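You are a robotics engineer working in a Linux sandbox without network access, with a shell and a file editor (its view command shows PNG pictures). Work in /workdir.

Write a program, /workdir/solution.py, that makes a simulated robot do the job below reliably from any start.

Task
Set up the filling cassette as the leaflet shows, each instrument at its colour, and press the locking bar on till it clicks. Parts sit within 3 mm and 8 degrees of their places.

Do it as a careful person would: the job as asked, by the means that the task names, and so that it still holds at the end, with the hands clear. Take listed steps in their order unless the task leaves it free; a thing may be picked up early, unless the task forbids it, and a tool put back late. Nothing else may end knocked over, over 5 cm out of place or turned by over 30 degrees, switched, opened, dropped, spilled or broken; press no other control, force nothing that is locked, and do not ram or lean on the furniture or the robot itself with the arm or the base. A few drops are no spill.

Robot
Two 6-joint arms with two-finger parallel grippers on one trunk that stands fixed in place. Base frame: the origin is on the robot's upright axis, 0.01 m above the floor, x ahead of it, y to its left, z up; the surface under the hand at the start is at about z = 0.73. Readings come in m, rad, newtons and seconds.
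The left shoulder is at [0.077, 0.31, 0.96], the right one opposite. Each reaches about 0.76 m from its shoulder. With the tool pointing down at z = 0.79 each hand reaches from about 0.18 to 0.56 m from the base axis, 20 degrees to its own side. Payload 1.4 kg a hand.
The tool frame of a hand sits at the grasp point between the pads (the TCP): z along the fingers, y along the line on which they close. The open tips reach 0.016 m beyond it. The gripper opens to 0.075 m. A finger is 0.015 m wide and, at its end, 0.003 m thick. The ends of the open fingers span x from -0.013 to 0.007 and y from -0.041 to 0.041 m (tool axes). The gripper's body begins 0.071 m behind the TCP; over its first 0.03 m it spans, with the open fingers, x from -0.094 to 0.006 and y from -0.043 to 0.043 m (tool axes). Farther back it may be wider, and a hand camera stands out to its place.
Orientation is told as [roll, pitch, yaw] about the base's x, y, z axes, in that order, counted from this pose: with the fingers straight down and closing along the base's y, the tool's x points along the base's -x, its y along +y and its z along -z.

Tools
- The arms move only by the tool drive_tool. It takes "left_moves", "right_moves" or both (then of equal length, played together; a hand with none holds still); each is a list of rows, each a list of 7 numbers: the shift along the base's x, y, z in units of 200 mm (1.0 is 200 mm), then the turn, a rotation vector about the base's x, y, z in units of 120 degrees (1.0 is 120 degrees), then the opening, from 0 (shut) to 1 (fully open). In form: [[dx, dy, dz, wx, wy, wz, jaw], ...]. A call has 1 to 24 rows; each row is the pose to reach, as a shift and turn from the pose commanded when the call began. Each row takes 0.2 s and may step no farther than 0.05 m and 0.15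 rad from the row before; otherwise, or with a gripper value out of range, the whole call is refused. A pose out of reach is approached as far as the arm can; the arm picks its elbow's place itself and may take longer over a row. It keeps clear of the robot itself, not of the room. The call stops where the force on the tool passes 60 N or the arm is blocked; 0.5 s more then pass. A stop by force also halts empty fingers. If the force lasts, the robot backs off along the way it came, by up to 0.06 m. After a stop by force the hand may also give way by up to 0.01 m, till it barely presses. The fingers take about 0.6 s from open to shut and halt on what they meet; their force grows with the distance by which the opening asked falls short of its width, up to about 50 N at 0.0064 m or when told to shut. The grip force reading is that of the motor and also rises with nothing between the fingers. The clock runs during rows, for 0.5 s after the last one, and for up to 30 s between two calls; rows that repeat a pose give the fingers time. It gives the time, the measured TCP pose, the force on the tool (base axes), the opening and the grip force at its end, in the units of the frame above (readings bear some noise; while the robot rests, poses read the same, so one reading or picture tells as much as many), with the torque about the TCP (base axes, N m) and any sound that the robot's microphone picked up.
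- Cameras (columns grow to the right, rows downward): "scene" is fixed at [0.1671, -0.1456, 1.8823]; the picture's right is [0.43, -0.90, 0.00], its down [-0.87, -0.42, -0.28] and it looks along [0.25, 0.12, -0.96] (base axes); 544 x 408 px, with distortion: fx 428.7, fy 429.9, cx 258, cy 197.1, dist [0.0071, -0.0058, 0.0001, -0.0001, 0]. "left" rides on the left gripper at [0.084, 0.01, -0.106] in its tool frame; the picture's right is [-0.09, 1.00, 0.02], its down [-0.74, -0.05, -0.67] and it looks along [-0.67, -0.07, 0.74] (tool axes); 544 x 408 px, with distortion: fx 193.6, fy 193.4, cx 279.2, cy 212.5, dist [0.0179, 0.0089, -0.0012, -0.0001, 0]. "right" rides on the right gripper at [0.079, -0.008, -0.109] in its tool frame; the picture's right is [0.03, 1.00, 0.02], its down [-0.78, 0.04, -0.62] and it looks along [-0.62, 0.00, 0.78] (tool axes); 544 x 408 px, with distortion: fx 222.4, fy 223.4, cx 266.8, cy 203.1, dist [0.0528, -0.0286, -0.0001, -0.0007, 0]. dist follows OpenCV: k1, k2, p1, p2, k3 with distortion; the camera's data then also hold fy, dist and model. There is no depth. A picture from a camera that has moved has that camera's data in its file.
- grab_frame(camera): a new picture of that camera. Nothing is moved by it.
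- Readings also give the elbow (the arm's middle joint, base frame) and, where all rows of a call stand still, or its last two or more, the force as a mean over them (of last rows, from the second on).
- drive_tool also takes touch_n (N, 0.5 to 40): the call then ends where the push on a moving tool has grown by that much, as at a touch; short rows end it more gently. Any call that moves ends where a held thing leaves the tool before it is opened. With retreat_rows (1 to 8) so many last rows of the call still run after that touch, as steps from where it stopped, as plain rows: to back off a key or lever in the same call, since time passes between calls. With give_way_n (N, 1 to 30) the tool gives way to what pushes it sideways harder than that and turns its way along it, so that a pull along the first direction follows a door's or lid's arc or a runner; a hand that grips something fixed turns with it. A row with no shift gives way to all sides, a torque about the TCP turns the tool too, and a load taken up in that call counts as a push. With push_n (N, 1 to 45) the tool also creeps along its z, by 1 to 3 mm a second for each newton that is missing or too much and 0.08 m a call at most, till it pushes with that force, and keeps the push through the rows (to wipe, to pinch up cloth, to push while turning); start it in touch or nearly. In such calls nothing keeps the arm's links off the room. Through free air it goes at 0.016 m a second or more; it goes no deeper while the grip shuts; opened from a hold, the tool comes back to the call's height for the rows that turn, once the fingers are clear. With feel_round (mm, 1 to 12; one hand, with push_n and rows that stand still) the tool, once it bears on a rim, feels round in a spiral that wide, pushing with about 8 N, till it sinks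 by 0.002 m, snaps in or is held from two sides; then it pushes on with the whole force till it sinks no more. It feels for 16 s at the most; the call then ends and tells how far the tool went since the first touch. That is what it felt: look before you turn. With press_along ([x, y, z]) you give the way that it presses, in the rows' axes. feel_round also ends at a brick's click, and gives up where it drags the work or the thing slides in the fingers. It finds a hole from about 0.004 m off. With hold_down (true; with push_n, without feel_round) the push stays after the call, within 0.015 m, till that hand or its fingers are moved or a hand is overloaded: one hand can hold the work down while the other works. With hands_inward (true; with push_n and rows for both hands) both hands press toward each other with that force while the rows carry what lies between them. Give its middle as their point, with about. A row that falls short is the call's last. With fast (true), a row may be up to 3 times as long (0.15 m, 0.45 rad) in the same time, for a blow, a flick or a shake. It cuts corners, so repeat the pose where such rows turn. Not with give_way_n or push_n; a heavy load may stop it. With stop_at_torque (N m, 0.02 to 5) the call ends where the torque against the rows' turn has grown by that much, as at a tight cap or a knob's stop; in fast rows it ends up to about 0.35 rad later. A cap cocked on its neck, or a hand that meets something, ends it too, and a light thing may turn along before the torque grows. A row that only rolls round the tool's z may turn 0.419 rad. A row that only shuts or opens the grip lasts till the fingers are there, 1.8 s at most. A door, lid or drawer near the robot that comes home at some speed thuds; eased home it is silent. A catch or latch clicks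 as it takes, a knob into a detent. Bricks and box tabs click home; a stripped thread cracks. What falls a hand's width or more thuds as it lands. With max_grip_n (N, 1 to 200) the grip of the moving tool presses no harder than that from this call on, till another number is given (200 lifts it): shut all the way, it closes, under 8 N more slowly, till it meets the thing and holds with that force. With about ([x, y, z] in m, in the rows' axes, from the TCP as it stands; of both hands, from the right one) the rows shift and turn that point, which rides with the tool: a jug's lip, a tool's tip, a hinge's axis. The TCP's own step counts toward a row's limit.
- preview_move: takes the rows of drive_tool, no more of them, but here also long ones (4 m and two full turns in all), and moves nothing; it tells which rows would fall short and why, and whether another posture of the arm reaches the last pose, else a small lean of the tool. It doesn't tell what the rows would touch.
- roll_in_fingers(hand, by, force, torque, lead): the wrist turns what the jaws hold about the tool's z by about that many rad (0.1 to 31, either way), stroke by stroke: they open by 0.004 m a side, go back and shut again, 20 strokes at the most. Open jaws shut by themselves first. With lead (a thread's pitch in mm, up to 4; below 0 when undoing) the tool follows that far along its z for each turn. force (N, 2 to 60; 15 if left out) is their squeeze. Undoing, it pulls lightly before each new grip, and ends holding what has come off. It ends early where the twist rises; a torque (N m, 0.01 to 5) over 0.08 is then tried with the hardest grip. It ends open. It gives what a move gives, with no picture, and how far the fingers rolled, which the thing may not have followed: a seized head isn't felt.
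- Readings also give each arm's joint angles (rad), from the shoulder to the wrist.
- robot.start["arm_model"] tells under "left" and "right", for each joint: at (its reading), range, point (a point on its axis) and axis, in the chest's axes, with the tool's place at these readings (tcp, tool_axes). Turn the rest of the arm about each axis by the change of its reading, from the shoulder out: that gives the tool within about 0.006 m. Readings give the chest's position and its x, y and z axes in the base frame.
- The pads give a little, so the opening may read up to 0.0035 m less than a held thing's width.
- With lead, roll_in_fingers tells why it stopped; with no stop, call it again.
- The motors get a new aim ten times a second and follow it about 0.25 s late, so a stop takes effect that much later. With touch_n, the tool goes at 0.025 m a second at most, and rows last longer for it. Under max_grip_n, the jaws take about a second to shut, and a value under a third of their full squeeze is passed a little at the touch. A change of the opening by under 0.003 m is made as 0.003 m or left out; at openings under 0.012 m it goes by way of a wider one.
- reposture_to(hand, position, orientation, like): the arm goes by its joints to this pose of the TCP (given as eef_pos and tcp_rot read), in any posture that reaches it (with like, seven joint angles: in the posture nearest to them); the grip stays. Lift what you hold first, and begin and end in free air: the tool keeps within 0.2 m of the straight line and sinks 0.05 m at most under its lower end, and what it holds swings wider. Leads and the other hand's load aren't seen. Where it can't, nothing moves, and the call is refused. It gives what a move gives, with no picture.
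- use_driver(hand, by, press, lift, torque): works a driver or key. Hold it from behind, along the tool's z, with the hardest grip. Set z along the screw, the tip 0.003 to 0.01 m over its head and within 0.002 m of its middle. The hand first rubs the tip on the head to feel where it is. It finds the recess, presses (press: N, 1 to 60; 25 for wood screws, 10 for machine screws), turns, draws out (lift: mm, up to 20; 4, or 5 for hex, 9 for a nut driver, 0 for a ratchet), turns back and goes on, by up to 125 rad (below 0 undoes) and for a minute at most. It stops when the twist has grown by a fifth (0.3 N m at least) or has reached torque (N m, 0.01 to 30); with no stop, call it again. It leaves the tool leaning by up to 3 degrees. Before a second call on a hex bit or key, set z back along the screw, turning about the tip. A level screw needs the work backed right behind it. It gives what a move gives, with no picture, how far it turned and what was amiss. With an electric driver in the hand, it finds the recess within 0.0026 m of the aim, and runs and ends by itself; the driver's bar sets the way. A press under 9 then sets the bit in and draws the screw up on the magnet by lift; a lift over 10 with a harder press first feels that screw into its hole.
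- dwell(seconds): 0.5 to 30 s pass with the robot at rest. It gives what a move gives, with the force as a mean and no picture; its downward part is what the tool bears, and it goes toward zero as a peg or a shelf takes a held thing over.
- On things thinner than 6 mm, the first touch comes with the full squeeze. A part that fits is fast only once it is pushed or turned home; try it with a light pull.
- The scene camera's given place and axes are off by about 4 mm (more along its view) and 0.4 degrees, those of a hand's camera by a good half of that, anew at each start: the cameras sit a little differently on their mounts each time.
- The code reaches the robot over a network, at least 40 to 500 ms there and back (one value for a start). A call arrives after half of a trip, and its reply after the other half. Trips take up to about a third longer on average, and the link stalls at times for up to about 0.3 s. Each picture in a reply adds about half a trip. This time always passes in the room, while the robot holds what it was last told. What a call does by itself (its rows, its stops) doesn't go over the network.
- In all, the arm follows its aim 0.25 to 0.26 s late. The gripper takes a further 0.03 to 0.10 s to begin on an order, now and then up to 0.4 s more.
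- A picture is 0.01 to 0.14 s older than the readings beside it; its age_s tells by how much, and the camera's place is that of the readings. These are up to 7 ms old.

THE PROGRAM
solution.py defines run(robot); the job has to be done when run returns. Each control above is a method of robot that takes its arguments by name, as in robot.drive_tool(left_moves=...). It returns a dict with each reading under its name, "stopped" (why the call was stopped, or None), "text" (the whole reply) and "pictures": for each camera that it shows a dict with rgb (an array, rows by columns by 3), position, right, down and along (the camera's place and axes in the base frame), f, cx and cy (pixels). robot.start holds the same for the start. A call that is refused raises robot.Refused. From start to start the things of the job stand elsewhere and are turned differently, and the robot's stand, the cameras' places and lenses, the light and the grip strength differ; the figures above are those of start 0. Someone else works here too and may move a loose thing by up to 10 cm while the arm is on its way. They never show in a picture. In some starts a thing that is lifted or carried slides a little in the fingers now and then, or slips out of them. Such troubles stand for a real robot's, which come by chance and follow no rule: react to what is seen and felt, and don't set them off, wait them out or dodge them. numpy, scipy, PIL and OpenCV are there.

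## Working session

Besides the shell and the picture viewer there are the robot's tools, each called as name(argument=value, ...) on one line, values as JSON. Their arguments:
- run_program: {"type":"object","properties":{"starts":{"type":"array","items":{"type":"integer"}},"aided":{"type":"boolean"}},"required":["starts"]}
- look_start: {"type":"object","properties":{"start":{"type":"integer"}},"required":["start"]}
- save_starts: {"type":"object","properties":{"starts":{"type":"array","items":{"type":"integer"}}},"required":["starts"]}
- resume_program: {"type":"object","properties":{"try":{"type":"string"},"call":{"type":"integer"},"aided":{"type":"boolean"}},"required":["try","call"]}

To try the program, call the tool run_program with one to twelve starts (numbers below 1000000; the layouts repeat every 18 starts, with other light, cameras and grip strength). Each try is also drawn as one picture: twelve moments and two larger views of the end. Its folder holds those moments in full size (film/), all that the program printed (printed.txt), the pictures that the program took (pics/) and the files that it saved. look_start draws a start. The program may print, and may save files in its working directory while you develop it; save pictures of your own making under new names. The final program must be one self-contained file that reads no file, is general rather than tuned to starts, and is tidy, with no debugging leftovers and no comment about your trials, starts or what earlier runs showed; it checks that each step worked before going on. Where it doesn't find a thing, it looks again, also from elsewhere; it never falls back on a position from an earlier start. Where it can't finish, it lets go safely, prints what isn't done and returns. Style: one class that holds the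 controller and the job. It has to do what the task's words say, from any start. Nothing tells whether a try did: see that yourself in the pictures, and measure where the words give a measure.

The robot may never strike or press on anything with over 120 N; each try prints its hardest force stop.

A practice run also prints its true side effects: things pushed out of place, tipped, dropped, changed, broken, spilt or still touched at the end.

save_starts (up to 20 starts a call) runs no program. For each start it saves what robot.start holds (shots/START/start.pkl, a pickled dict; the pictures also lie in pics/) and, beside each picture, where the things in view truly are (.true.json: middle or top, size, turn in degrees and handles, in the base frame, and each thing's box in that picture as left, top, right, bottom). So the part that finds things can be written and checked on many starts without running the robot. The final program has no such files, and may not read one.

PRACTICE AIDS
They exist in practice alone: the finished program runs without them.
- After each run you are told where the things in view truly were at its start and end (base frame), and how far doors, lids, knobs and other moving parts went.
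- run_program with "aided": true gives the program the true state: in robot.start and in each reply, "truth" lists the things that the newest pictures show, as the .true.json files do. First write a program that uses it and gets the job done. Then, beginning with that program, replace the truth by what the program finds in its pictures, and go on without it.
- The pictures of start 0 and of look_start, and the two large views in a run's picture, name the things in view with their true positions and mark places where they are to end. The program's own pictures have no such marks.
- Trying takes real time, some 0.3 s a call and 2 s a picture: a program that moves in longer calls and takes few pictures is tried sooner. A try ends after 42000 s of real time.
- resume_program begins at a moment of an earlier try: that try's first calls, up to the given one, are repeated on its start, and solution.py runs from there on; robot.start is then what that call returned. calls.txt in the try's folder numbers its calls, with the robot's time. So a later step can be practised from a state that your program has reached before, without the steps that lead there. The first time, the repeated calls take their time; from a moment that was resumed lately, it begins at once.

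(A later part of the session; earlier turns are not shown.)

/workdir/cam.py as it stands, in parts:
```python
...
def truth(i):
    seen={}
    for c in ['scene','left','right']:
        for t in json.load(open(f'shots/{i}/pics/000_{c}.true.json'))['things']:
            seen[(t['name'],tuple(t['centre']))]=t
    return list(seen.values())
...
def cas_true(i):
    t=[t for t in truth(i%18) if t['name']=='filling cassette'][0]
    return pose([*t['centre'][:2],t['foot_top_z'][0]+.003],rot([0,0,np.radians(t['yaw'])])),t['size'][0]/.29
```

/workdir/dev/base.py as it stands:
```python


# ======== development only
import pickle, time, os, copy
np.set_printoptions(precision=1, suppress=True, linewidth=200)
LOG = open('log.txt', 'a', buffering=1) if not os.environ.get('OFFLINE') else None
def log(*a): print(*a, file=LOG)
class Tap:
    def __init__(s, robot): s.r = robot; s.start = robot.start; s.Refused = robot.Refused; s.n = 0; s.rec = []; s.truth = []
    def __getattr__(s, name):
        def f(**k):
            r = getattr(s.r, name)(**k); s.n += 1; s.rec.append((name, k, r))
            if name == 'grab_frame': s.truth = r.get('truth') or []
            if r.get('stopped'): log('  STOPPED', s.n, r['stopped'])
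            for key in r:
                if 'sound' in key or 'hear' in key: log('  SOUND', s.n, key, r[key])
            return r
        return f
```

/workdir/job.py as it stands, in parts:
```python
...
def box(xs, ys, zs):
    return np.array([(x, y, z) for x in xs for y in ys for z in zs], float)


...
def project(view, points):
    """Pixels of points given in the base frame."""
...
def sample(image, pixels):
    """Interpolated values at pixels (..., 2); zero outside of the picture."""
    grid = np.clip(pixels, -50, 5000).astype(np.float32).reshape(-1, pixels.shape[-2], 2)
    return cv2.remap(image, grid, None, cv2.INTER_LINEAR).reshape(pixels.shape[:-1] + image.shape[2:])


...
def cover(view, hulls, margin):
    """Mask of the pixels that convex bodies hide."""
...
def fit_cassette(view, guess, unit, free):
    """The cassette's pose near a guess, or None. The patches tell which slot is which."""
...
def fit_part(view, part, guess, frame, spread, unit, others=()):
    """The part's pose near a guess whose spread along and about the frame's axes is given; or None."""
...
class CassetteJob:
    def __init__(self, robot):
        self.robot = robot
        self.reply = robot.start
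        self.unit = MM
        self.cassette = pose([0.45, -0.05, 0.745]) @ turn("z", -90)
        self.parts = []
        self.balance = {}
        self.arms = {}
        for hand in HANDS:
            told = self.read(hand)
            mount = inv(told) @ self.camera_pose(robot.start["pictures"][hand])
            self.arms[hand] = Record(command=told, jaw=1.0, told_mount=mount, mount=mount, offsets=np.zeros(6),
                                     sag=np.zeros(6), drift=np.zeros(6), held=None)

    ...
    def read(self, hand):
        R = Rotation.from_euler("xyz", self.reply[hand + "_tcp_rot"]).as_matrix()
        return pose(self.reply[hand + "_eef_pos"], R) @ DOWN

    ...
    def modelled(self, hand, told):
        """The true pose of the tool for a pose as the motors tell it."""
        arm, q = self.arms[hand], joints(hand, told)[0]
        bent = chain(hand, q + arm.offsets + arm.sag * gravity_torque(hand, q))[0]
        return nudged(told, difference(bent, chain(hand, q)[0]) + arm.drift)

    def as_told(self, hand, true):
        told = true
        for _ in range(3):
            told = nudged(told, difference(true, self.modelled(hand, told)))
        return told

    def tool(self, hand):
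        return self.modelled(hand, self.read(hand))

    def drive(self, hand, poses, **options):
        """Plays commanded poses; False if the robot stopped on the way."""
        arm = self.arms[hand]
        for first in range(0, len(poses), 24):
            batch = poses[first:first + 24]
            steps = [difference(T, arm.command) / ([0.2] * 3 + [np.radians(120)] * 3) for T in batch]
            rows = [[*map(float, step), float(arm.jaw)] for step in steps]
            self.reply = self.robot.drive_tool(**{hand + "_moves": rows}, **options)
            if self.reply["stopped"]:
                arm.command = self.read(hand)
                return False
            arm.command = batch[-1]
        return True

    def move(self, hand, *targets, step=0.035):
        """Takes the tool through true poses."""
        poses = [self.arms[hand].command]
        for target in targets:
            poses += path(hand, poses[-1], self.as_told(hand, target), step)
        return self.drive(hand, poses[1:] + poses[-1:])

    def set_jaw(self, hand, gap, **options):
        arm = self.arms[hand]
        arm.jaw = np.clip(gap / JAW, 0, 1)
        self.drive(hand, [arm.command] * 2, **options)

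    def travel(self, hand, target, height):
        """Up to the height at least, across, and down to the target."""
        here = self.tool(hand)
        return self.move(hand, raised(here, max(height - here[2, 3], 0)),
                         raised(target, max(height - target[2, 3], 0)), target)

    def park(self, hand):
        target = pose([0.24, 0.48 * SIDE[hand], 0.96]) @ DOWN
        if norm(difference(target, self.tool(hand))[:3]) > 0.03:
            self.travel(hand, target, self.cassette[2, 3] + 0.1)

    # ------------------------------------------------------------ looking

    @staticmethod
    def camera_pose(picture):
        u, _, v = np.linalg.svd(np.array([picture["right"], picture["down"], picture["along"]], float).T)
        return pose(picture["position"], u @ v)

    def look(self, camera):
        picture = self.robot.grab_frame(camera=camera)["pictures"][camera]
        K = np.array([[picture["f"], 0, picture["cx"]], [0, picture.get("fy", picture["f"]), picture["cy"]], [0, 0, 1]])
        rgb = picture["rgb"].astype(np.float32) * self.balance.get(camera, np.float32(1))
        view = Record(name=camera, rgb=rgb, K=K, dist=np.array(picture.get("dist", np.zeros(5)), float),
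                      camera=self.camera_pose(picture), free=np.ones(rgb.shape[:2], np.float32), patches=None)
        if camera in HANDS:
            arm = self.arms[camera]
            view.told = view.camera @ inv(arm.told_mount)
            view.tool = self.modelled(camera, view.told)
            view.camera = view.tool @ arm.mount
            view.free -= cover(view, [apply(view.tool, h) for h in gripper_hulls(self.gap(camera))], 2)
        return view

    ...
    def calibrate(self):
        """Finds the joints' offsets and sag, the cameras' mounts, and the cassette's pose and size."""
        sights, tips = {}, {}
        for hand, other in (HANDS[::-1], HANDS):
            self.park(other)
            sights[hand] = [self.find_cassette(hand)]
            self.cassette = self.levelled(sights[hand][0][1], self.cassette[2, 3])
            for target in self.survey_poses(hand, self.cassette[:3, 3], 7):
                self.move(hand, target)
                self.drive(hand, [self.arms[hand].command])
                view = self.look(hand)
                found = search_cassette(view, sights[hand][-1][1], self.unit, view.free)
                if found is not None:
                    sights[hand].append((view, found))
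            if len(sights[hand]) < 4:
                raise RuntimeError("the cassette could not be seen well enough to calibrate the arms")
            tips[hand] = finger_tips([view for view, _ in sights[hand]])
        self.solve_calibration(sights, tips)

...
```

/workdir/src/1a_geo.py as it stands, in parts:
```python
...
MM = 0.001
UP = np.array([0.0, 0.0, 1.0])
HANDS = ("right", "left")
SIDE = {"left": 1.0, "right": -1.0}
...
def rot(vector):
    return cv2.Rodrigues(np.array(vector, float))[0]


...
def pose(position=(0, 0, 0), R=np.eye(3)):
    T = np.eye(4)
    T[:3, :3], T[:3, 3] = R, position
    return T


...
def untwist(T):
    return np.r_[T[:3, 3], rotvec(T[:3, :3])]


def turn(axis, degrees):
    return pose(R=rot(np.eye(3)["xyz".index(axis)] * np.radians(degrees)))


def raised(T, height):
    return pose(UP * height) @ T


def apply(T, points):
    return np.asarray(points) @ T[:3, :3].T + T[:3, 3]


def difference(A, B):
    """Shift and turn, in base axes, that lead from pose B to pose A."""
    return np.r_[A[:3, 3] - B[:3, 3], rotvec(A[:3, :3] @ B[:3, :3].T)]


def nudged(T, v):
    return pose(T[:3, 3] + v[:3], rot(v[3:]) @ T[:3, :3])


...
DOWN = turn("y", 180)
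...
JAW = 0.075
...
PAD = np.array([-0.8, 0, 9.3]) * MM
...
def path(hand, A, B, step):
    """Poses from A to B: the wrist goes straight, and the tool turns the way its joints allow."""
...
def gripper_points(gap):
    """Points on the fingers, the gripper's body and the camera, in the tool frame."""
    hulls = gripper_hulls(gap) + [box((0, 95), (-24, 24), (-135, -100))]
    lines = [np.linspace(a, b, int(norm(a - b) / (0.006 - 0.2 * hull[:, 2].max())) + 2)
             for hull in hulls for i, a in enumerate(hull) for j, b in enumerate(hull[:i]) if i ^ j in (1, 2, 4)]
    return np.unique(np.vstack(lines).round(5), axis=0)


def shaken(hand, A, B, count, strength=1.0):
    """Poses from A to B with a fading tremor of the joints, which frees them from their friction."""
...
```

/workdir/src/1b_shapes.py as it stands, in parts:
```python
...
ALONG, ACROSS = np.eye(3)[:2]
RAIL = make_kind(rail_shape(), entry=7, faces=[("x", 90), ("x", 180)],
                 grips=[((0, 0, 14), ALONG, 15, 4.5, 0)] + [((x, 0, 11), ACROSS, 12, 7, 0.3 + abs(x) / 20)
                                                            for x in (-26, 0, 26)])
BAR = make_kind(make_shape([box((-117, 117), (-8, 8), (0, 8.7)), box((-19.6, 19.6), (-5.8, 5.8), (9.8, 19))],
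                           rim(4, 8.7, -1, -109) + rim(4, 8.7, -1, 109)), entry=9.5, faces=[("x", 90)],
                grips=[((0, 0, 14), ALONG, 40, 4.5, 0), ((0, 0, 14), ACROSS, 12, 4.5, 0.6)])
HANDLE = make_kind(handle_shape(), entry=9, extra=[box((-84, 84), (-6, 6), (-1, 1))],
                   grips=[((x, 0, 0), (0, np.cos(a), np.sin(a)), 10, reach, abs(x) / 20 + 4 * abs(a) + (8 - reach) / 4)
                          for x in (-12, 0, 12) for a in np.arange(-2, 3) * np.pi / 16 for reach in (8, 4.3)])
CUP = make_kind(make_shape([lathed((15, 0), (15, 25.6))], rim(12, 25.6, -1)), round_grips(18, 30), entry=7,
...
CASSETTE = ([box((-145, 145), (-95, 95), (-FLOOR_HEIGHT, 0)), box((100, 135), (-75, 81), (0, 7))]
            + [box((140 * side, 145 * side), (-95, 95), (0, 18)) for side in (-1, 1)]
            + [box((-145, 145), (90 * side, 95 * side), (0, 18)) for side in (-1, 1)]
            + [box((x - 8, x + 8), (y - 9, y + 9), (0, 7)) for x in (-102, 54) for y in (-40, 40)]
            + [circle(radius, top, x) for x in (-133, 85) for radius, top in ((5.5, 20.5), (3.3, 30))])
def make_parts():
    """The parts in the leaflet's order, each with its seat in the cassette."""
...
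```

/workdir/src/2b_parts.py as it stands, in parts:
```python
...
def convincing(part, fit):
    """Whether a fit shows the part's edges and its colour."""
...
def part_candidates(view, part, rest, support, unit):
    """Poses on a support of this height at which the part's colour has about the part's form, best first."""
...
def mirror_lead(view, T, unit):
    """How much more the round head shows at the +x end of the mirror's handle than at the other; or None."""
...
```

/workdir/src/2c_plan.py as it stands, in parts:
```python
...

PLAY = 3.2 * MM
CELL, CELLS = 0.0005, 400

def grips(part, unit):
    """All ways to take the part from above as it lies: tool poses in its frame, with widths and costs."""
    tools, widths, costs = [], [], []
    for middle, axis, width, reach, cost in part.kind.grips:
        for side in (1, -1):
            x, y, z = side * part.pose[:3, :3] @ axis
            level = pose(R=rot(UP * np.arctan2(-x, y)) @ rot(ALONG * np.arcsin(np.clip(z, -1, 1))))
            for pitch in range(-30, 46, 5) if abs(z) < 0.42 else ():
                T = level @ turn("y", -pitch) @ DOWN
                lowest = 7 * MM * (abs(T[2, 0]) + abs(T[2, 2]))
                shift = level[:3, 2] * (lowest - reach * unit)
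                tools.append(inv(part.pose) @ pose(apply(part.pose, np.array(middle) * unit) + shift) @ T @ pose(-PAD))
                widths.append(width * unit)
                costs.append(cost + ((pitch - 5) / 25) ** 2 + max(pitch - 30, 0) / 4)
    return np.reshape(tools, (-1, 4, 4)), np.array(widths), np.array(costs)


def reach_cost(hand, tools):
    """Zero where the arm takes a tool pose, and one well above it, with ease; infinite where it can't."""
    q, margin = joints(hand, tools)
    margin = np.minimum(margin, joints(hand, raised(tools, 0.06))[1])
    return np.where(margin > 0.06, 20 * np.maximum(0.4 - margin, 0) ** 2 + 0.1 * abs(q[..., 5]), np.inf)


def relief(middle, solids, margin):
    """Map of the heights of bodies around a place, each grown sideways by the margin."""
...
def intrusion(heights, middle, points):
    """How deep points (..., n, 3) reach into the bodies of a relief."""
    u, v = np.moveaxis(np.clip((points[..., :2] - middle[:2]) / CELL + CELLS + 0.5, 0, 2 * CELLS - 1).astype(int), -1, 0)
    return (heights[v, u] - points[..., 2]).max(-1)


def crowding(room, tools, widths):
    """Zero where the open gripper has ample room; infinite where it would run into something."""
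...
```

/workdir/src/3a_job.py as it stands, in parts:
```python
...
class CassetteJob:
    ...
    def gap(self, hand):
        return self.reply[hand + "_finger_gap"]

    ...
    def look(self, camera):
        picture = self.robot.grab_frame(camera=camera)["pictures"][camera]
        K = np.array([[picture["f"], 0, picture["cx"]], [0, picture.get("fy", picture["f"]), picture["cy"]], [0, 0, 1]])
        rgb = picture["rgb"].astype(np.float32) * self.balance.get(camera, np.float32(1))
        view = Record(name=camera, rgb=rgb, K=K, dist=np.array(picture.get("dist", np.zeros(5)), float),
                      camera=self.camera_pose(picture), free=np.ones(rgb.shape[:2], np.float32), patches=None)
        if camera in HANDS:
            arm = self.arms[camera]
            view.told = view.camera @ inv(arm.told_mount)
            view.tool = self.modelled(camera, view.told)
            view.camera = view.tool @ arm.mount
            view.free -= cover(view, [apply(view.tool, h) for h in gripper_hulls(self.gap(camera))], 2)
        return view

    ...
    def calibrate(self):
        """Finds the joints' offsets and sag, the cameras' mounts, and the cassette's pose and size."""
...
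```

```bash
cd /workdir && python3 - <<'E'
s=open('src/2c_plan.py').read()
s=s.replace("def grips(part, unit):","def grips(kind, lying, unit):").replace("part.kind.grips","kind.grips").replace("part.pose","lying").replace("take the part from","take a part from")
open('src/2c_plan.py','w').write(s)
s=open('src/1a_geo.py').read()
s=s.replace("[box((0, 95), (-24, 24), (-135, -100))]","[box((0, 95), (-24, 24), (-135, -100)) * MM]")
open('src/1a_geo.py','w').write(s)
s=open('src/3a_job.py').read()
s=s.replace("self.parts = []\n","self.table = None\n        self.parts = make_parts()\n        self.berths = []\n        self.chance = np.random.default_rng(0)\n")
s=s.replace("sag=np.zeros(6), drift=np.zeros(6), held=None)","sag=np.zeros(6), held=None, hold=None)").replace(" + arm.drift)",")")
a=s.index("    def drive("); b=s.index("    # ------------------------------------------------------------ looking")
s=s[:a]+'''    def drive(self, hand, poses, **options):
        """Plays commanded poses. A stop on the way is an error."""
        arm = self.arms[hand]
        for first in range(0, len(poses), 24):
            batch = poses[first:first + 24]
            steps = [difference(T, arm.command) / ([0.2] * 3 + [np.radians(120)] * 3) for T in batch]
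            rows = [[*map(float, step), float(arm.jaw)] for step in steps]
            self.reply = self.robot.drive_tool(**{hand + "_moves": rows}, **options)
            arm.command = self.read(hand) if self.reply["stopped"] else batch[-1]
            if arm.held:
                arm.held.pose = self.tool(hand) @ arm.hold
            if self.reply["stopped"]:
                raise RuntimeError(self.reply["stopped"])

    def move(self, hand, *targets, step=0.035):
        """Takes the tool through true poses."""
        poses = [self.arms[hand].command]
        for target in targets:
            poses += path(hand, poses[-1], self.as_told(hand, target), step)
        self.drive(hand, poses[1:] + poses[-1:] * 2)

    def ease(self, hand, shift, strength=1.0):
        """A short, exact move by a shift and turn from the commanded pose."""
        start = self.arms[hand].command
        self.drive(hand, shaken(hand, start, nudged(start, shift), 10, strength))

    def set_jaw(self, hand, gap, **options):
        arm = self.arms[hand]
        arm.jaw = np.clip(gap / JAW, 0, 1)
        self.drive(hand, [arm.command] * 2, **options)

    def travel(self, hand, target, height):
        """Up to the height at least, across, and down to the target."""
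        here = self.tool(hand)
        self.move(hand, raised(here, max(height - here[2, 3], 0)), raised(target, max(height - target[2, 3], 0)), target)

    def park(self, hand):
        target = pose([0.24, 0.48 * SIDE[hand], 0.96]) @ DOWN
        if norm(difference(target, self.tool(hand))[:3]) > 0.05:
            self.travel(hand, target, self.cassette[2, 3] + 0.1)

    def bring_in(self, hand, target):
        """Takes an empty hand to a pose, with the other hand out of its way."""
        self.park(HANDS[hand == HANDS[0]])
        self.arms[hand].jaw = 1.0
        self.travel(hand, target, self.cassette[2, 3] + 0.09)

'''+s[b:]
s=s.replace("patches=None)","maps={})")
s=s.replace("                self.drive(hand, [self.arms[hand].command])\n","")
open('src/3a_job.py','w').write(s)
E
cat > src/3b_job.py <<'E'

    # ------------------------------------------------------------ keeping track of things

    def seat(self, part):
        return self.cassette @ pose(part.place * self.unit) @ turn("z", part.yaw)

    def solids(self, part, T=None):
        return [apply(part.pose if T is None else T, solid * self.unit) for solid in part.kind.solids]

    def others(self, part=None):
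        return [other for other in self.parts if other is not part and other.pose is not None]

    def offset(self, part, T, goal):
        """The largest distance, sideways and in height, of the part's points from where they should be."""
        if part.kind is HANDLE:
            points = np.array([[-60, 0, 0], [60, 0, 0]]) * self.unit
        else:
            points = part.kind.shape.corners * self.unit * ([1, 1, 1] if len(part.turns) == 2 else UP)
        errors = [apply(T @ option, points) - apply(goal, points) for option in part.turns[:2]]
        error = min(errors, key=norm)
        return norm(error[:, :2], axis=1).max(), abs(error[:, 2]).max()

    def sight_cassette(self, view):
        """Measures the cassette's pose anew, as this hand in this posture sees it."""
        free = view.free * (1 - cover(view, [s for part in self.others() for s in self.solids(part)[:-1] or
                                             self.solids(part)], 1))
        found = fit_cassette(view, self.cassette, self.unit, free)
        log('    cassette', None if found is None else difference(found, self.cassette) * 1e3)  #dev
        if found is not None:
            for part in self.parts:
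                if part.seated:
                    part.pose = found @ inv(self.cassette) @ part.pose
            self.cassette = found
        return found is not None

    def at_rest(self, part, T):
        """The pose with a slight tilt taken out; an instrument's roll is taken as none."""
        if part.kind is HANDLE:
            slope = np.arcsin(T[2, 0]) if abs(T[2, 0]) > 0.06 else 0.0
            return pose(T[:3, 3], rot(UP * np.arctan2(T[1, 0], T[0, 0])) @ rot(-ACROSS * slope))
        index = abs(T[2, :3]).argmax()
        lean = np.cross(T[:3, index] * np.sign(T[2, index]), UP)
        return nudged(T, np.r_[0, 0, 0, lean]) if norm(lean) < 0.06 else T

    def refit(self, view, part, guess, shift):
        """A convincing fit of a lying part within about this shift of a guess, or None."""
        guess = self.at_rest(part, guess)
        size = abs(part.kind.shape.corners[:, :2]).max() * self.unit
        yaw = 1e-4 if len(part.turns) > 2 and guess[2, 2] > 0.9 else min(shift / size, 0.15)
        spread = [shift, shift, min(shift, 0.004), 0.01, 0.01, yaw]
        fit = fit_part(view, part, guess, pose(guess[:3, 3]), spread, self.unit, self.others(part))
        log_fit(view, part, guess, fit)  #dev
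        return fit if convincing(part, fit) else None

    def in_view(self, view, point):
        return sample(view.free, project(view, [point]))[0] > 0.99

    def detect(self, view, part):
        """Looks for a part anywhere in a picture."""
        supports = (16, 3) if part.kind is HANDLE else (5,)
        fits = []
        for rest in part.kind.rests:
            for support in supports:
                for T in part_candidates(view, part, rest, self.table + support * self.unit, self.unit):
                    fit = self.refit(view, part, T, 0.005)
                    if fit and fit.share > 0.7 and not any(self.overlap(part, fit.pose, other) for other in self.others(part)):
                        fits.append(fit)
        if fits:
            found = self.at_rest(part, max(fits, key=lambda fit: fit.edge + fit.tint).pose)
            if len(part.turns) == 1:
                lead = mirror_lead(view, found, self.unit)
                log('    mirror', lead)  #dev
                if lead is None or abs(lead) < 0.03:
                    return
                found = found @ turn("z", 0 if lead > 0 else 180)
            part.pose = found
            log('  found', part.name, found[:3, 3] * 1e3, found[2, :3])  #dev
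            if part.kind is HANDLE and part.last is None and abs(found[2, 3] - self.table - 21 * self.unit) < 0.006:
                self.berths.append(found)

    def overlap(self, part, T, other):
        """Whether a part at this pose would have its middle within another part."""
        corners = other.kind.shape.corners
        middle = apply(inv(other.pose) @ T, part.kind.shape.corners.mean(0) * self.unit) / self.unit
        return ((middle > corners.min(0) - 2) & (middle < corners.max(0) + 2)).all()

    def look_at(self, aim, distance=0.22):
        """A picture of a place on the table by the hand that gets there best; None if neither does."""
        poses, costs = [], []
        for yaw in range(-90, 91, 15):
            for pitch in range(-20, 31, 10):
                T = pose(aim) @ turn("z", yaw) @ turn("y", -pitch) @ DOWN
                poses.append(T @ pose(np.array([0.33, 0, -0.94]) * distance - [0.08, 0, -0.11]))
                costs.append(abs(pitch + 5) / 20 + abs(yaw) / 90 + (100 if poses[-1][2, 3] < self.table + 0.08 else 0))
        costs = np.array([costs + reach_cost(hand, np.array(poses)) for hand in HANDS])
        costs += [[0.5 * SIDE[hand] * -np.sign(aim[1] - self.cassette[1, 3])] for hand in HANDS]
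        if costs.min() > 100:
            return None
        side, index = np.unravel_index(costs.argmin(), costs.shape)
        self.bring_in(HANDS[side], poses[index])
        view = self.look(HANDS[side])
        view.aim = np.array(aim)
        return view

    def search(self, part):
        """Looks where the part was last, or beside its fellows, and from there on over the table."""
        fellows = [other for other in self.parts if (other.kind is HANDLE) == (part.kind is HANDLE)]
        places = [np.array([x, y]) for x in (0.3, 0.4, 0.5, 0.6) for y in np.arange(-0.54, 0.5, 0.17)]
        visited = []
        for count in range(16):
            near = [other.pose[:2, 3] for other in fellows if other.pose is not None and not other.seated]
            likely = self.cassette[:2, 3] + [0, 0.3 if part.kind is HANDLE else -0.32]
            likely = part.last[:2, 3] if part.last is not None else np.mean(near, 0) if near else likely
            fresh = [p for p in [likely + [x, 0] for x in (0, 0.07, -0.075)] + places
                     if all(norm((p - seen) * [1, 0.6]) > 0.05 for seen in visited)]
            visited.append(min(fresh, key=lambda p: norm(p - likely)))
            view = self.look_at(np.r_[visited[-1], self.table + 0.02], 0.27 if part.kind is HANDLE else 0.23)
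            log(' search', part.name, visited[-1] * 1e3)  #dev
            for other in fellows if view else ():
                if other.pose is None:
                    self.detect(view, other)
            if part.pose is not None:
                return
        raise LookupError(f"the {part.name} was not found")

    # ------------------------------------------------------------ planning

    def room(self, part, T):
        """What stands around a part at this pose, with a tight and with an ample margin."""
        own = self.solids(part, T)
        floor = min(np.vstack(own)[:, 2].min(), self.table + 0.007)
        solids = [box((-1, 2), (-1, 1), (floor,))] + [apply(self.cassette, solid * self.unit) for solid in CASSETTE]
        solids += [solid for other in self.others(part) for solid in self.solids(other)]
        solids += [apply(berth, box((34 * side, 46 * side), (-16, 16), (0, 5)) * self.unit)
                   for berth in self.berths for side in (-1, 1)]
        middle = T[:3, 3]
        return Record(middle=middle, reliefs=[relief(middle, solids + own, MM), relief(middle, solids, 4.5 * MM)])

    def best_move(self, part, start, goal, turns, boldness=0.0):
        """The best hand, grip and end pose for carrying a part from a start to a goal; or None."""
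        tools, widths, costs = grips(part.kind, start, self.unit)
        costs = costs + boldness * self.chance.random(len(costs))
        goals = goal @ np.array(turns)
        total = np.array([costs + reach_cost(hand, start @ tools) + reach_cost(hand, goals[:, None] @ tools)
                          for hand in HANDS])
        usable = np.isfinite(total).any((0, 1))
        if not usable.any():
            return None
        total[..., usable] += crowding(self.room(part, start), start @ tools[usable], widths[usable])
        h, t, g = np.unravel_index(np.argsort(total, None)[:1200], total.shape)
        total = total[h, t, g] + crowding(self.room(part, goal), goals[t] @ tools[g], widths[g])
        i = total.argmin()
        move = Record(hand=HANDS[h[i]], grip=tools[g[i]], width=widths[g[i]], goal=goals[t[i]], cost=total[i])
        return move if np.isfinite(move.cost) else None

    def stopovers(self, part):
        """Free places where a part can be set down in order to take it anew."""
        if part.kind is HANDLE:
            spots = self.berths + [self.seat(other) for other in self.parts if other.kind is HANDLE]
            spots += [self.cassette @ pose(np.array([-24, 0, 5]) * self.unit)]
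            spots += [T @ turn("z", 180) for T in spots if len(part.turns) == 1]
        else:
            spots = [self.seat(other) for other in self.parts if other.kind is part.kind]
        points = part.kind.shape.points[::7] * self.unit
        taken = [solid for other in self.others(part) for solid in self.solids(other)]
        return [T for T in spots if intrusion(relief(T[:3, 3], taken, 0.2 * MM), T[:3, 3], apply(T, points * [1, 0, 0])) < 0]

    def plan(self, part, boldness):
        """The next move that brings the part to its seat, or nearer to it."""
        seat = self.seat(part)
        best = self.best_move(part, part.pose, seat, part.turns, boldness)
        for spot in self.stopovers(part) if best is None or best.cost > 6 else ():
            first = self.best_move(part, part.pose, spot, part.turns, boldness)
            second = first and self.best_move(part, spot, seat, part.turns)
            if second and (best is None or first.cost + second.cost + 2 < best.cost):
                best = first
                best.cost += second.cost + 2
        if best is None:
            raise RuntimeError(f"no grip brings the {part.name} to its place")
        return best
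E
cat > build.sh <<'E'
#!/bin/bash
cd /workdir
cat src/*.py dev/base.py > job.py
if [ -n "$1" ]; then cat job.py $(for t in "$@"; do echo dev/$t.py; done) > solution.py; else cat src/*.py | grep -v '#dev$' > solution.py; fi
python3 -m py_compile solution.py
E
cat >> dev/base.py <<'E'
def log_fit(view, part, guess, fit):
    if fit is None: log('    fit', getattr(view, 'n', ''), part.name, None)
    else: log('    fit', getattr(view, 'n', ''), part.name, difference(fit.pose, guess) * 1e3, 'sh %.2f e %.2f t %.2f f %.2f' % (fit.share, fit.edge, fit.tint, fit.fill), '' if convincing(part, fit) else 'NO')
def angles(T):
    y = T[:3, 1]; yaw = np.arctan2(-y[0], y[1]); roll = np.arcsin(y[2]); L = (rot(UP * yaw) @ rot(ALONG * roll)).T @ T[:3, 2]
    return 'yaw %.0f pitch %.0f roll %.0f' % tuple(np.degrees([yaw, np.arctan2(L[0], -L[2]), roll]))
E
./build.sh; cat > p1.py <<'E'
import os,sys; os.environ['OFFLINE']='1'
from job import *
import cam,time
def truepose(part,T,u):
    key={'rail':'silicone rail','bur stand':'red bur stand'}.get(part.name,part.name)
    L=[t for t in T if (t['name'].split()[0]==part.colour and 'stand' not in t['name'] if part.kind is HANDLE else t['name']==key)]
    if not L: return None
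    t=L[int(part.place[1]<0) if part.kind is RAIL else 0]
    if part.kind is HANDLE: return pose(t['centre'])@turn('z',t['yaw']+90)
    return pose([*t['centre'][:2],t['foot_top_z'][0]])@turn('z',t['yaw'])
def setup(i):
    j=CassetteJob(Record(start=cam.start(i))); ct,s=cam.cas_true(i); j.unit=s*MM; j.table=ct[2,3]-.003; ct[2,3]=j.table+6*j.unit; j.cassette=ct
    for p in j.parts:
        p.pose=truepose(p,cam.truth(i),j.unit)
        if p.kind is HANDLE and p.pose is not None: j.berths.append(p.pose)
    return j
if __name__=='__main__':
  for i in map(int,sys.argv[1:]) if sys.argv[1:] else range(18):
    j=setup(i); out=f'{i}: '; t=time.time()
    for p in j.parts:
        out+=p.name[:3]+':'
        if p.pose is None: out+='? '
        else:
          for k in range(3):
            try: m=j.plan(p,0)
            except RuntimeError: out+='FAIL '; break
            a=angles(p.pose@m.grip).split()[1::2]; b=angles(m.goal@m.grip).split()[1]
            out+=f"{m.hand[0]}{a[0]}>{b},p{a[1]}"+(f",r{a[2]}" if abs(int(a[2]))>2 else '')+(f"[{m.cost:.0f}]" if m.cost>2.5 else '')+' '; p.pose=m.goal
            if max(j.offset(p,p.pose,j.seat(p)))<.001: break
        p.pose=j.seat(p); p.seated=True
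    print(out,'%.0fs'%(time.time()-t))
E
python3 p1.py
```

```text
0: rai:r-1>8,p5 rai:r3>8,p5 red:r6>98,p35[9] r-82>8,p0[3] ora:l6>6,p5[5] r6>8,p30[3] yel:r6>8,p25 gre:l6>6,p10[3] r6>8,p25 blu:l6>6,p10[3] r6>8,p25 pur:r6>8,p30 whi:l6>8,p35[4] bla:l6>8,p25[4] pel:r-24>38,p35[3] lin:r-18>83,p20 bur:r10>98,p20 loc:r9>8,p15  7s
1: rai:r7>4,p20 rai:r11>4,p5 red:l11>4,p0 ora:l11>4,p5 yel:l11>4,p5 gre:l11>4,p5 blu:l11>4,p5 pur:l11>4,p10 whi:l11>4,p15 bla:l11>4,p20 pel:r-15>49,p5 lin:r-6>64,p5 bur:r-26>94,p10 loc:r5>4,p15  1s
2: rai:r18>10,p25 rai:r26>10,p10 red:l-13>10,p10,r11[4] ora:l-13>10,p5 yel:l-13>10,p5 gre:l-13>10,p5 blu:l-13>10,p10 pur:l-13>10,p15 whi:l-13>10,p20 bla:l-13>10,p15,r-11[4] pel:r-9>70,p20 lin:r8>85,p10 bur:r32>100,p20 loc:r21>10,p15  1s
3: rai:r6>-1,p5 rai:r11>-1,p5 red:l6>-1,p5 ora:l6>-1,p5 yel:l6>-1,p10 gre:l6>-1,p15 blu:l6>-1,p20 pur:r6>-1,p20 whi:l6>-1,p30[3] bla:r6>-1,p30[5] pel:r-29>44,p5 lin:r-26>59,p5 bur:r-95>89,p5 loc:r2>-1,p5  1s
4: rai:r16>-4,p25 rai:r14>-4,p10 red:l-8>-4,p20,r11[4] ora:l-8>-4,p15 yel:l-8>-4,p20 gre:l-8>-4,p25 blu:l-8>-4,p25 pur:l-8>-4,p30 whi:l-8>-4,p30 bla:l-8>-4,p35,r-11[7] pel:r-3>41,p35[3] lin:r-1>56,p25 bur:r37>86,p20 loc:r19>-4,p20  2s
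5: rai:r5>3,p15 rai:r10>3,p5 red:l1>3,p5 ora:l1>3,p5 yel:l1>3,p5 gre:l1>3,p5 blu:l1>3,p5 pur:l1>3,p5 whi:l1>3,p10 bla:l1>3,p15[3] pel:r-14>48,p10 lin:r3>63,p5 bur:r-58>93,p5 loc:r2>3,p10  1s
6: rai:r10>7,p30 rai:r8>7,p15 red:l-2>7,p10 ora:l-2>7,p15 yel:l-2>7,p20 gre:l-2>7,p25 blu:l-2>7,p30 pur:l-2>7,p30 whi:l-2>7,p35[4] bla:l-2>7,p45[9] pel:r-17>52,p25 lin:r1>67,p20 bur:r61>7,p25 loc:r13>7,p25  2s
7: rai:r1>3,p5 rai:r-3>3,p5 red:l5>3,p-5[3] ora:l5>3,p5 yel:l5>3,p5 gre:l5>3,p5 blu:l5>3,p5 pur:l5>3,p5 whi:l5>3,p5 bla:l5>3,p10,r-11[4] pel:r-9>63,p5 lin:r9>63,p5 bur:r-64>93,p5 loc:r-4>3,p5  1s
8: rai:r-4>6,p10 rai:r-8>6,p5 red:l11>6,p5 ora:l11>6,p5 yel:l11>6,p10 gre:l11>6,p15 blu:l11>6,p20 pur:l11>6,p30 whi:l11>6,p30[3] bla:l11>11,p5[4] r11>6,p25 pel:r-26>51,p10 lin:r-7>66,p5 bur:r-64>96,p5 loc:r-6>6,p5  2s
9: rai:r-0>-5,p15 rai:r-3>-5,p5 red:l3>-5,p35,r11[7] ora:l3>-5,p25 yel:l3>-5,p30 gre:l3>-5,p30 blu:l3>-5,p35[4] pur:r3>-5,p30[3] whi:l3>3,p10[3] r3>-5,p30 bla:FAIL pel:r-16>55,p15 lin:r-17>55,p25 bur:r99>-95,p-15 loc:r-5>-5,p10  6s
10: rai:r-10>65,p10 rai:r-7>65,p25 red:l3>-115,p15,r11[10] r65>65,p35[6] ora:l3>-115,p15,r11[6] r65>65,p30 yel:l3>-115,p15,r11[5] r65>65,p25 gre:l3>-115,p15,r11[5] r65>65,p20 blu:l3>-115,p15,r11[5] r65>65,p15 pur:l3>-115,p30,r11[3] whi:l3>-115,p15,r11[3] bla:l3>65,p5[4] pel:r-29>20,p20 lin:r-15>5,p15 bur:r49>-25,p15 loc:r-3>65,p15  8s
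11: rai:r2>88,p5 rai:r-0>88,p10 red:l14>-92,p30[7] r88>88,p15,r-11[4] ora:l14>-92,p30[4] r88>-92,p-5 yel:r14>88,p30 gre:l14>-92,p30[3] r88>88,p5 blu:l14>-92,p30,r11[3] pur:l14>-92,p30[3] whi:l14>-92,p30 bla:l14>-92,p30,r-11[5] pel:r-22>43,p20 lin:r-14>28,p20 bur:r89>-2,p-5 loc:r-1>88,p10  7s
12: rai:r-81>11,p15 rai:r-6>101,p10 red:l-5>-79,p20[8] r101>-79,p15,r-11[6] ora:l-5>-79,p20 yel:l-5>-79,p20 gre:l-5>-79,p25 blu:l-5>-79,p30 pur:l-5>-79,p35[3] whi:l-5>-79,p40[5] bla:l-5>-79,p45,r11[10] pel:r-25>26,p35[3] lin:r-4>26,p40[4] bur:r-54>11,p45[7] loc:r-3>101,p20  8s
13: rai:r-9>-6,p5 rai:r3>-6,p5 red:l1>-6,p35[6] ora:l1>-6,p25 yel:r1>-6,p20 gre:l1>-6,p30[3] blu:l1>-6,p40[5] pur:r1>-6,p25 whi:l1>1,p5[3] r1>-6,p20 bla:l1>1,p5[6] r1>-6,p25[4] pel:r-35>39,p15 lin:r-18>54,p10 bur:r-88>84,p5 loc:r7>-6,p5  4s
14: rai:r-12>6,p5 rai:r-13>6,p5 red:l8>6,p5[3] ora:l8>6,p10 yel:l8>6,p15 gre:l8>6,p20 blu:l8>6,p30 pur:r8>6,p25 whi:r8>6,p35[4] bla:l8>8,p5[6] r8>6,p25[4] pel:r-22>51,p10 lin:r-22>66,p10 bur:r-79>96,p5 loc:r-10>6,p5  2s
15: rai:r-4>-8,p5 rai:r-0>-8,p5 red:l-6>-8,p35[6] ora:l-6>-8,p20 yel:l-6>-8,p20 gre:l-6>-8,p25 blu:l-6>-8,p30 pur:r-6>-8,p30 whi:l-6>-8,p40[5] bla:FAIL pel:r-20>52,p10 lin:r-22>52,p10 bur:r-65>82,p5 loc:r-11>-8,p5  2s
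16: rai:r1>2,p5 rai:r3>2,p5 red:l-1>2,p10 ora:l-1>2,p5 yel:l-1>2,p5 gre:l-1>2,p10 blu:l-1>2,p15 pur:r-1>2,p20 whi:l-1>2,p30 bla:l-1>-1,p5[4] r-1>2,p10 pel:r-30>47,p5 lin:r-13>62,p5 bur:r-88>92,p5 loc:r4>2,p5  3s
17: rai:r12>5,p10 rai:r3>5,p5 red:l-5>5,p10 ora:l-5>5,p15 yel:l-5>5,p20 gre:l-5>5,p30 blu:l-5>5,p30[3] pur:l-5>5,p40[6] whi:r-5>5,p40[5] bla:l-5>-5,p5[6] r-5>5,p30[4] pel:r-16>50,p20 lin:r-5>65,p15 bur:r87>-85,p0 loc:r6>5,p5  2s
```

```bash
cd /workdir && sed -i 's/for x in (-12, 0, 12) for a in/for x in (-20, -13, 0, 13, 20) for a in/' src/1b_shapes.py && cat > src/3c_job.py <<'E'

    # ------------------------------------------------------------ taking and setting down

    def carry_height(self, part, T):
        """How far a part at this pose has to be lifted to pass over everything."""
        tops = [solid[:, 2].max() for other in self.others(part) for solid in self.solids(other)]
        return max(tops + [self.cassette[2, 3] + 30 * self.unit]) + 0.014 - np.vstack(self.solids(part, T))[:, 2].min()

    def locate(self, hand, part, shift):
        """Looks at a lying part from close by; gives the view and how far the part is from where it was."""
        view = self.look(hand)
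        fit = self.refit(view, part, part.pose, shift) or self.refit(view, part, part.pose, 0.008)
        if fit is None:
            part.last, part.pose = part.pose, None
            raise RuntimeError(f"the {part.name} is not where it was")
        moved = self.offset(part, fit.pose, part.pose)[0]
        part.pose = fit.pose
        return view, moved

    def sight_held(self, hand, view, slide):
        """Measures how the part sits in the fingers, which it may have slid in by about this much."""
        arm = self.arms[hand]
        part, guess = arm.held, view.tool @ arm.hold
        spread = [slide, 0.3 * slide, slide, 0.01, 25 * slide, 0.01]
        fit = fit_part(view, part, guess, view.tool @ pose(PAD), spread, self.unit, self.others(part))
        log_fit(view, part, guess, fit)  #dev
        if convincing(part, fit):
            part.pose, arm.hold = fit.pose, inv(view.tool) @ fit.pose
        return convincing(part, fit)

    def pick(self, part, move):
        hand, arm = move.hand, self.arms[move.hand]
        self.bring_in(hand, raised(part.pose @ move.grip, 0.055))
        view, moved = self.locate(hand, part, 0.004)
        for other in self.others(part):
            if not other.seated and norm(other.pose[:3, 3] - part.pose[:3, 3]) < 0.07:
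                fit = self.refit(view, other, other.pose, 0.003)
                other.pose = self.at_rest(other, fit.pose) if fit and fit.share > 0.5 else other.pose
        if moved > 0.008:
            raise RuntimeError(f"the {part.name} has moved")
        arm.jaw = (move.width + 2 * PLAY) / JAW
        tip = apply(part.pose @ move.grip, gripper_points(move.width))[:, 2].min()
        above = np.vstack(self.solids(part))[:, 2].max() - tip + 0.005
        self.move(hand, raised(part.pose @ move.grip, above), step=0.015)
        self.ease(hand, np.zeros(6))
        self.locate(hand, part, 0.0015)
        grasp = part.pose @ move.grip
        self.move(hand, raised(grasp, above), raised(grasp, 0.003), step=0.006)
        self.ease(hand, np.r_[-0.003 * UP, 0, 0, 0], 0.7)
        log('   at grasp', difference(self.tool(hand), grasp) * 1e3)  #dev
        if self.tool(hand)[2, 3] > grasp[2, 3] + 0.004:
            raise RuntimeError(f"the fingers did not get round the {part.name}")
        self.set_jaw(hand, 0, max_grip_n=GRIP_FORCE)
        log('   gap', self.gap(hand) * 1e3, move.width * 1e3, self.reply[hand + '_grip_force'])  #dev
        if abs(self.gap(hand) - move.width + MM) > 3.5 * MM:
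            raise RuntimeError(f"the {part.name} is not in the fingers")
        view = self.look(hand)
        part.last, part.seated = part.pose, False
        arm.held, arm.hold = part, inv(view.tool) @ part.pose
        arm.hold = pose(-ACROSS * apply(arm.hold @ move.grip, PAD)[1]) @ arm.hold
        self.sight_held(hand, view, 0.001)

    def measure(self, hand, goal, slide=0.001):
        """Sees the held part and the cassette in one picture; gives the goal's pose, which is told in the cassette."""
        view = self.look(hand)
        part = self.arms[hand].held
        if not (self.sight_held(hand, view, slide) or self.sight_held(hand, view, 0.006)):
            raise RuntimeError(f"the {part.name} is not seen in the fingers")
        self.sight_cassette(view)
        log('   error', untwist(inv(self.cassette @ goal) @ part.pose) * 1e3)  #dev
        return view

    def align(self, hand, goal, height, tolerance, slide=0.001):
        """Steers the held part till it hangs at this height right over its goal."""
        arm = self.arms[hand]
        for count in range(6):
            view = self.measure(hand, goal, slide if count == 0 else 0.001)
            wanted = self.cassette @ raised(goal, height)
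            sideways, vertical = self.offset(arm.held, arm.held.pose, wanted)
            shift = difference(wanted @ inv(arm.hold), view.tool)
            if sideways < tolerance * (1 + 0.15 * count) and vertical < 0.002:
                break
            self.ease(hand, shift * (1 if count == 0 else 0.75))
        return shift

    def put(self, part, move):
        hand, arm = move.hand, self.arms[move.hand]
        goal = move.relative
        entry = part.kind.entry * self.unit
        here, there = self.tool(hand), self.cassette @ goal @ inv(arm.hold)
        self.move(hand, raised(here, 0.012), step=0.006)
        self.move(hand, raised(here, self.carry_height(part, here @ arm.hold)),
                  raised(there, self.carry_height(part, there @ arm.hold)), raised(there, entry + 0.016), step=0.025)
        view = self.measure(hand, goal, 0.003)
        self.ease(hand, difference(self.cassette @ raised(goal, entry + 0.003) @ inv(arm.hold), view.tool))
        shift = self.align(hand, goal, entry + 0.003, 0.0008)
        self.ease(hand, shift * [0.5, 0.5, 1, 0.5, 0.5, 0.5] - np.r_[UP * (entry + 0.0035), 0, 0, 0], 0.7)
        self.measure(hand, goal)
        sideways, vertical = self.offset(part, part.pose, self.cassette @ goal)
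        log('   down', sideways * 1e3, vertical * 1e3, self.reply[hand + '_contact_force'])  #dev
        if part.kind is BAR:
            self.press(hand, goal)
        self.let_go(hand)

    def press(self, hand, goal):
        for force in (10, 20, 30, 40):
            self.drive(hand, [self.arms[hand].command] * 8, push_n=force, press_along=[0, 0, -1])
            log('   pressed', force, self.reply['text'][-300:].replace('\n', '|'), self.reply[hand + '_contact_force'])  #dev
            self.measure(hand, goal)

    def let_go(self, hand):
        """Opens the fingers a little and lifts the hand clear."""
        arm = self.arms[hand]
        arm.held = None
        if arm.jaw == 0:
            self.set_jaw(hand, self.gap(hand) + 2 * PLAY + MM)
        if self.tool(hand)[2, 3] < self.table + 0.07:
            self.move(hand, raised(self.tool(hand), 0.05), step=0.012)

    def inspect(self, hand, part):
        """Looks whether a part that was set down sits in its seat."""
        self.set_jaw(hand, JAW)
        view, _ = self.locate(hand, part, 0.002)
        seen = self.sight_cassette(view)
        sideways, vertical = self.offset(part, part.pose, self.seat(part))
        log('  INSPECT', part.name, seen, '%.1f %.1f' % (sideways * 1e3, vertical * 1e3), untwist(inv(self.cassette) @ part.pose)[:3] / self.unit - part.place)  #dev
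        part.seated = seen and sideways < 0.002 and vertical < 0.003
        if part.seated:
            part.pose = self.seat(part)

    def install(self, part):
        for attempt in range(4):
            try:
                if part.pose is None:
                    self.search(part)
                move = self.plan(part, 0.5 * attempt)
                move.relative = inv(self.cassette) @ move.goal
                log('PLAN', self.robot.n, part.name, move.hand, angles(part.pose @ move.grip), '>', angles(move.goal @ move.grip), 'cost %.1f' % move.cost, apply(move.grip, PAD) * 1e3)  #dev
                self.pick(part, move)
                self.put(part, move)
                self.inspect(move.hand, part)
            except RuntimeError as error:
                log('SETBACK', self.robot.n, error)  #dev
                for hand in HANDS:
                    self.let_go(hand)
            if part.seated:
                return

    def run(self):
        self.calibrate()
        for part in self.parts:
            if part.pose is None:
                self.search(part)
        for part in self.parts:
            self.install(part)
        for hand in HANDS:
            self.park(hand)
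E
sed -i 's/^PLAY = 3.2 \* MM/PLAY = 3.2 * MM\nGRIP_FORCE = 25/' src/2c_plan.py
sed -i 's/^        if camera in HANDS:$/        view.n = self.robot.n  #dev\n        if camera in HANDS:/' src/3a_job.py
cat > dev/full.py <<'E'
import traceback
def run(robot):
    tap = Tap(robot); j = CassetteJob(tap); t = time.time(); shots = {}
    look = j.look
    def spy(camera):
        v = look(camera); w = copy.copy(v); w.maps = {}; w.rgb = tap.rec[-1][2]['pictures'][camera]['rgb']; w.free = np.packbits(v.free > .5)
        w.balance = j.balance.get(camera); w.truth = tap.truth; w.cassette = j.cassette; w.parts = [(p.pose, p.seated) for p in j.parts]
        a = j.arms.get(camera); w.held = None if not a or not a.held else (next(i for i, p in enumerate(j.parts) if p is a.held), a.hold); w.gap = a and j.gap(camera); w.command = a and a.command
        shots[v.n] = w; return v
    j.look = spy
    try: j.run()
    except Exception: log(traceback.format_exc()); print(traceback.format_exc()[-600:])
    print('real %.0f s, %d calls, %d pictures, not seated:' % (time.time() - t, tap.n, len(shots)), [p.name for p in j.parts if not p.seated])
    calls = [(n, k, {a: b for a, b in r.items() if a not in ('pictures', 'truth')}) for n, k, r in tap.rec]
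    pickle.dump(dict(shots=shots, calls=calls, unit=j.unit, table=j.table, berths=j.berths, arms={h: Record(**{**vars(a), 'held': None}) for h, a in j.arms.items()}), open('rec.pkl', 'wb'))
E
./build.sh full; df -h /workdir | tail -1
```

```text
/dev/vda        252G  2.1G   80G   3% /
```

run_program(starts=[1], aided=true)

```text
start 1: the program ran to its end; ended at 1591 s after 781 calls; force stops 0; side effects: none; picture: runs/008_start1/film.png
truly, at the start (base frame, m): filling cassette middle [0.45, 0.002, 0.751], turned -86.0 degrees; silicone rail middle [0.385, -0.34, 0.749], turned 97.0 degrees; silicone rail middle [0.416, -0.331, 0.749], turned -79.0 degrees; red mirror middle [0.427, 0.271, 0.754], turned -79.0 degrees; orange explorer middle [0.41, 0.362, 0.754], turned -79.0 degrees; yellow pocket probe middle [0.439, 0.211, 0.754], turned -79.0 degrees; green excavator middle [0.399, 0.421, 0.754], turned -79.0 degrees; blue plugger middle [0.416, 0.332, 0.754], turned -79.0 degrees; purple burnisher middle [0.433, 0.241, 0.754], turned -79.0 degrees; white liner applicator middle [0.405, 0.391, 0.754], turned -79.0 degrees; black composite paddle middle [0.422, 0.301, 0.754], turned -79.0 degrees; red bur stand middle [0.515, -0.25, 0.758], turned 154.0 degrees; liner cup middle [0.506, -0.304, 0.753], turned 144.0 degrees; pellet holder middle [0.529, -0.395, 0.756], turned 120.0 degrees; locking bar middle [0.471, -0.321, 0.749], turned 95.0 degrees; cream fittings tray middle [0.455, -0.322, 0.738], turned -85.0 degrees
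truly, at the end (base frame, m): filling cassette middle [0.438, 0.035, 0.751], turned -81.0 degrees; silicone rail middle [0.392, 0.053, 0.749], turned 99.0 degrees; silicone rail middle [0.476, 0.066, 0.749], turned -81.0 degrees; red mirror middle [0.422, 0.155, 0.754], turned -81.0 degrees; orange explorer middle [0.424, 0.128, 0.754], turned -81.0 degrees; yellow pocket probe middle [0.429, 0.101, 0.754], turned -81.0 degrees; green excavator middle [0.43, 0.073, 0.754], turned -81.0 degrees; blue plugger middle [0.436, 0.047, 0.754], turned -81.0 degrees; purple burnisher middle [0.441, 0.02, 0.754], turned -81.0 degrees; white liner applicator middle [0.447, -0.007, 0.754], turned -81.0 degrees; black composite paddle middle [0.45, -0.034, 0.754], turned -81.0 degrees; red bur stand middle [0.515, -0.25, 0.758], turned 154.0 degrees; liner cup middle [0.455, -0.088, 0.753], turned 145.0 degrees; pellet holder middle [0.389, -0.099, 0.756], turned 161.0 degrees; locking bar middle [0.434, 0.059, 0.771], turned 99.0 degrees; grey drying tray middle [0.418, 0.32, 0.746], turned -81.0 degrees
real 2005 s, 781 calls, 304 pictures, not seated: ['pellet holder', 'liner cup', 'bur stand']
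```

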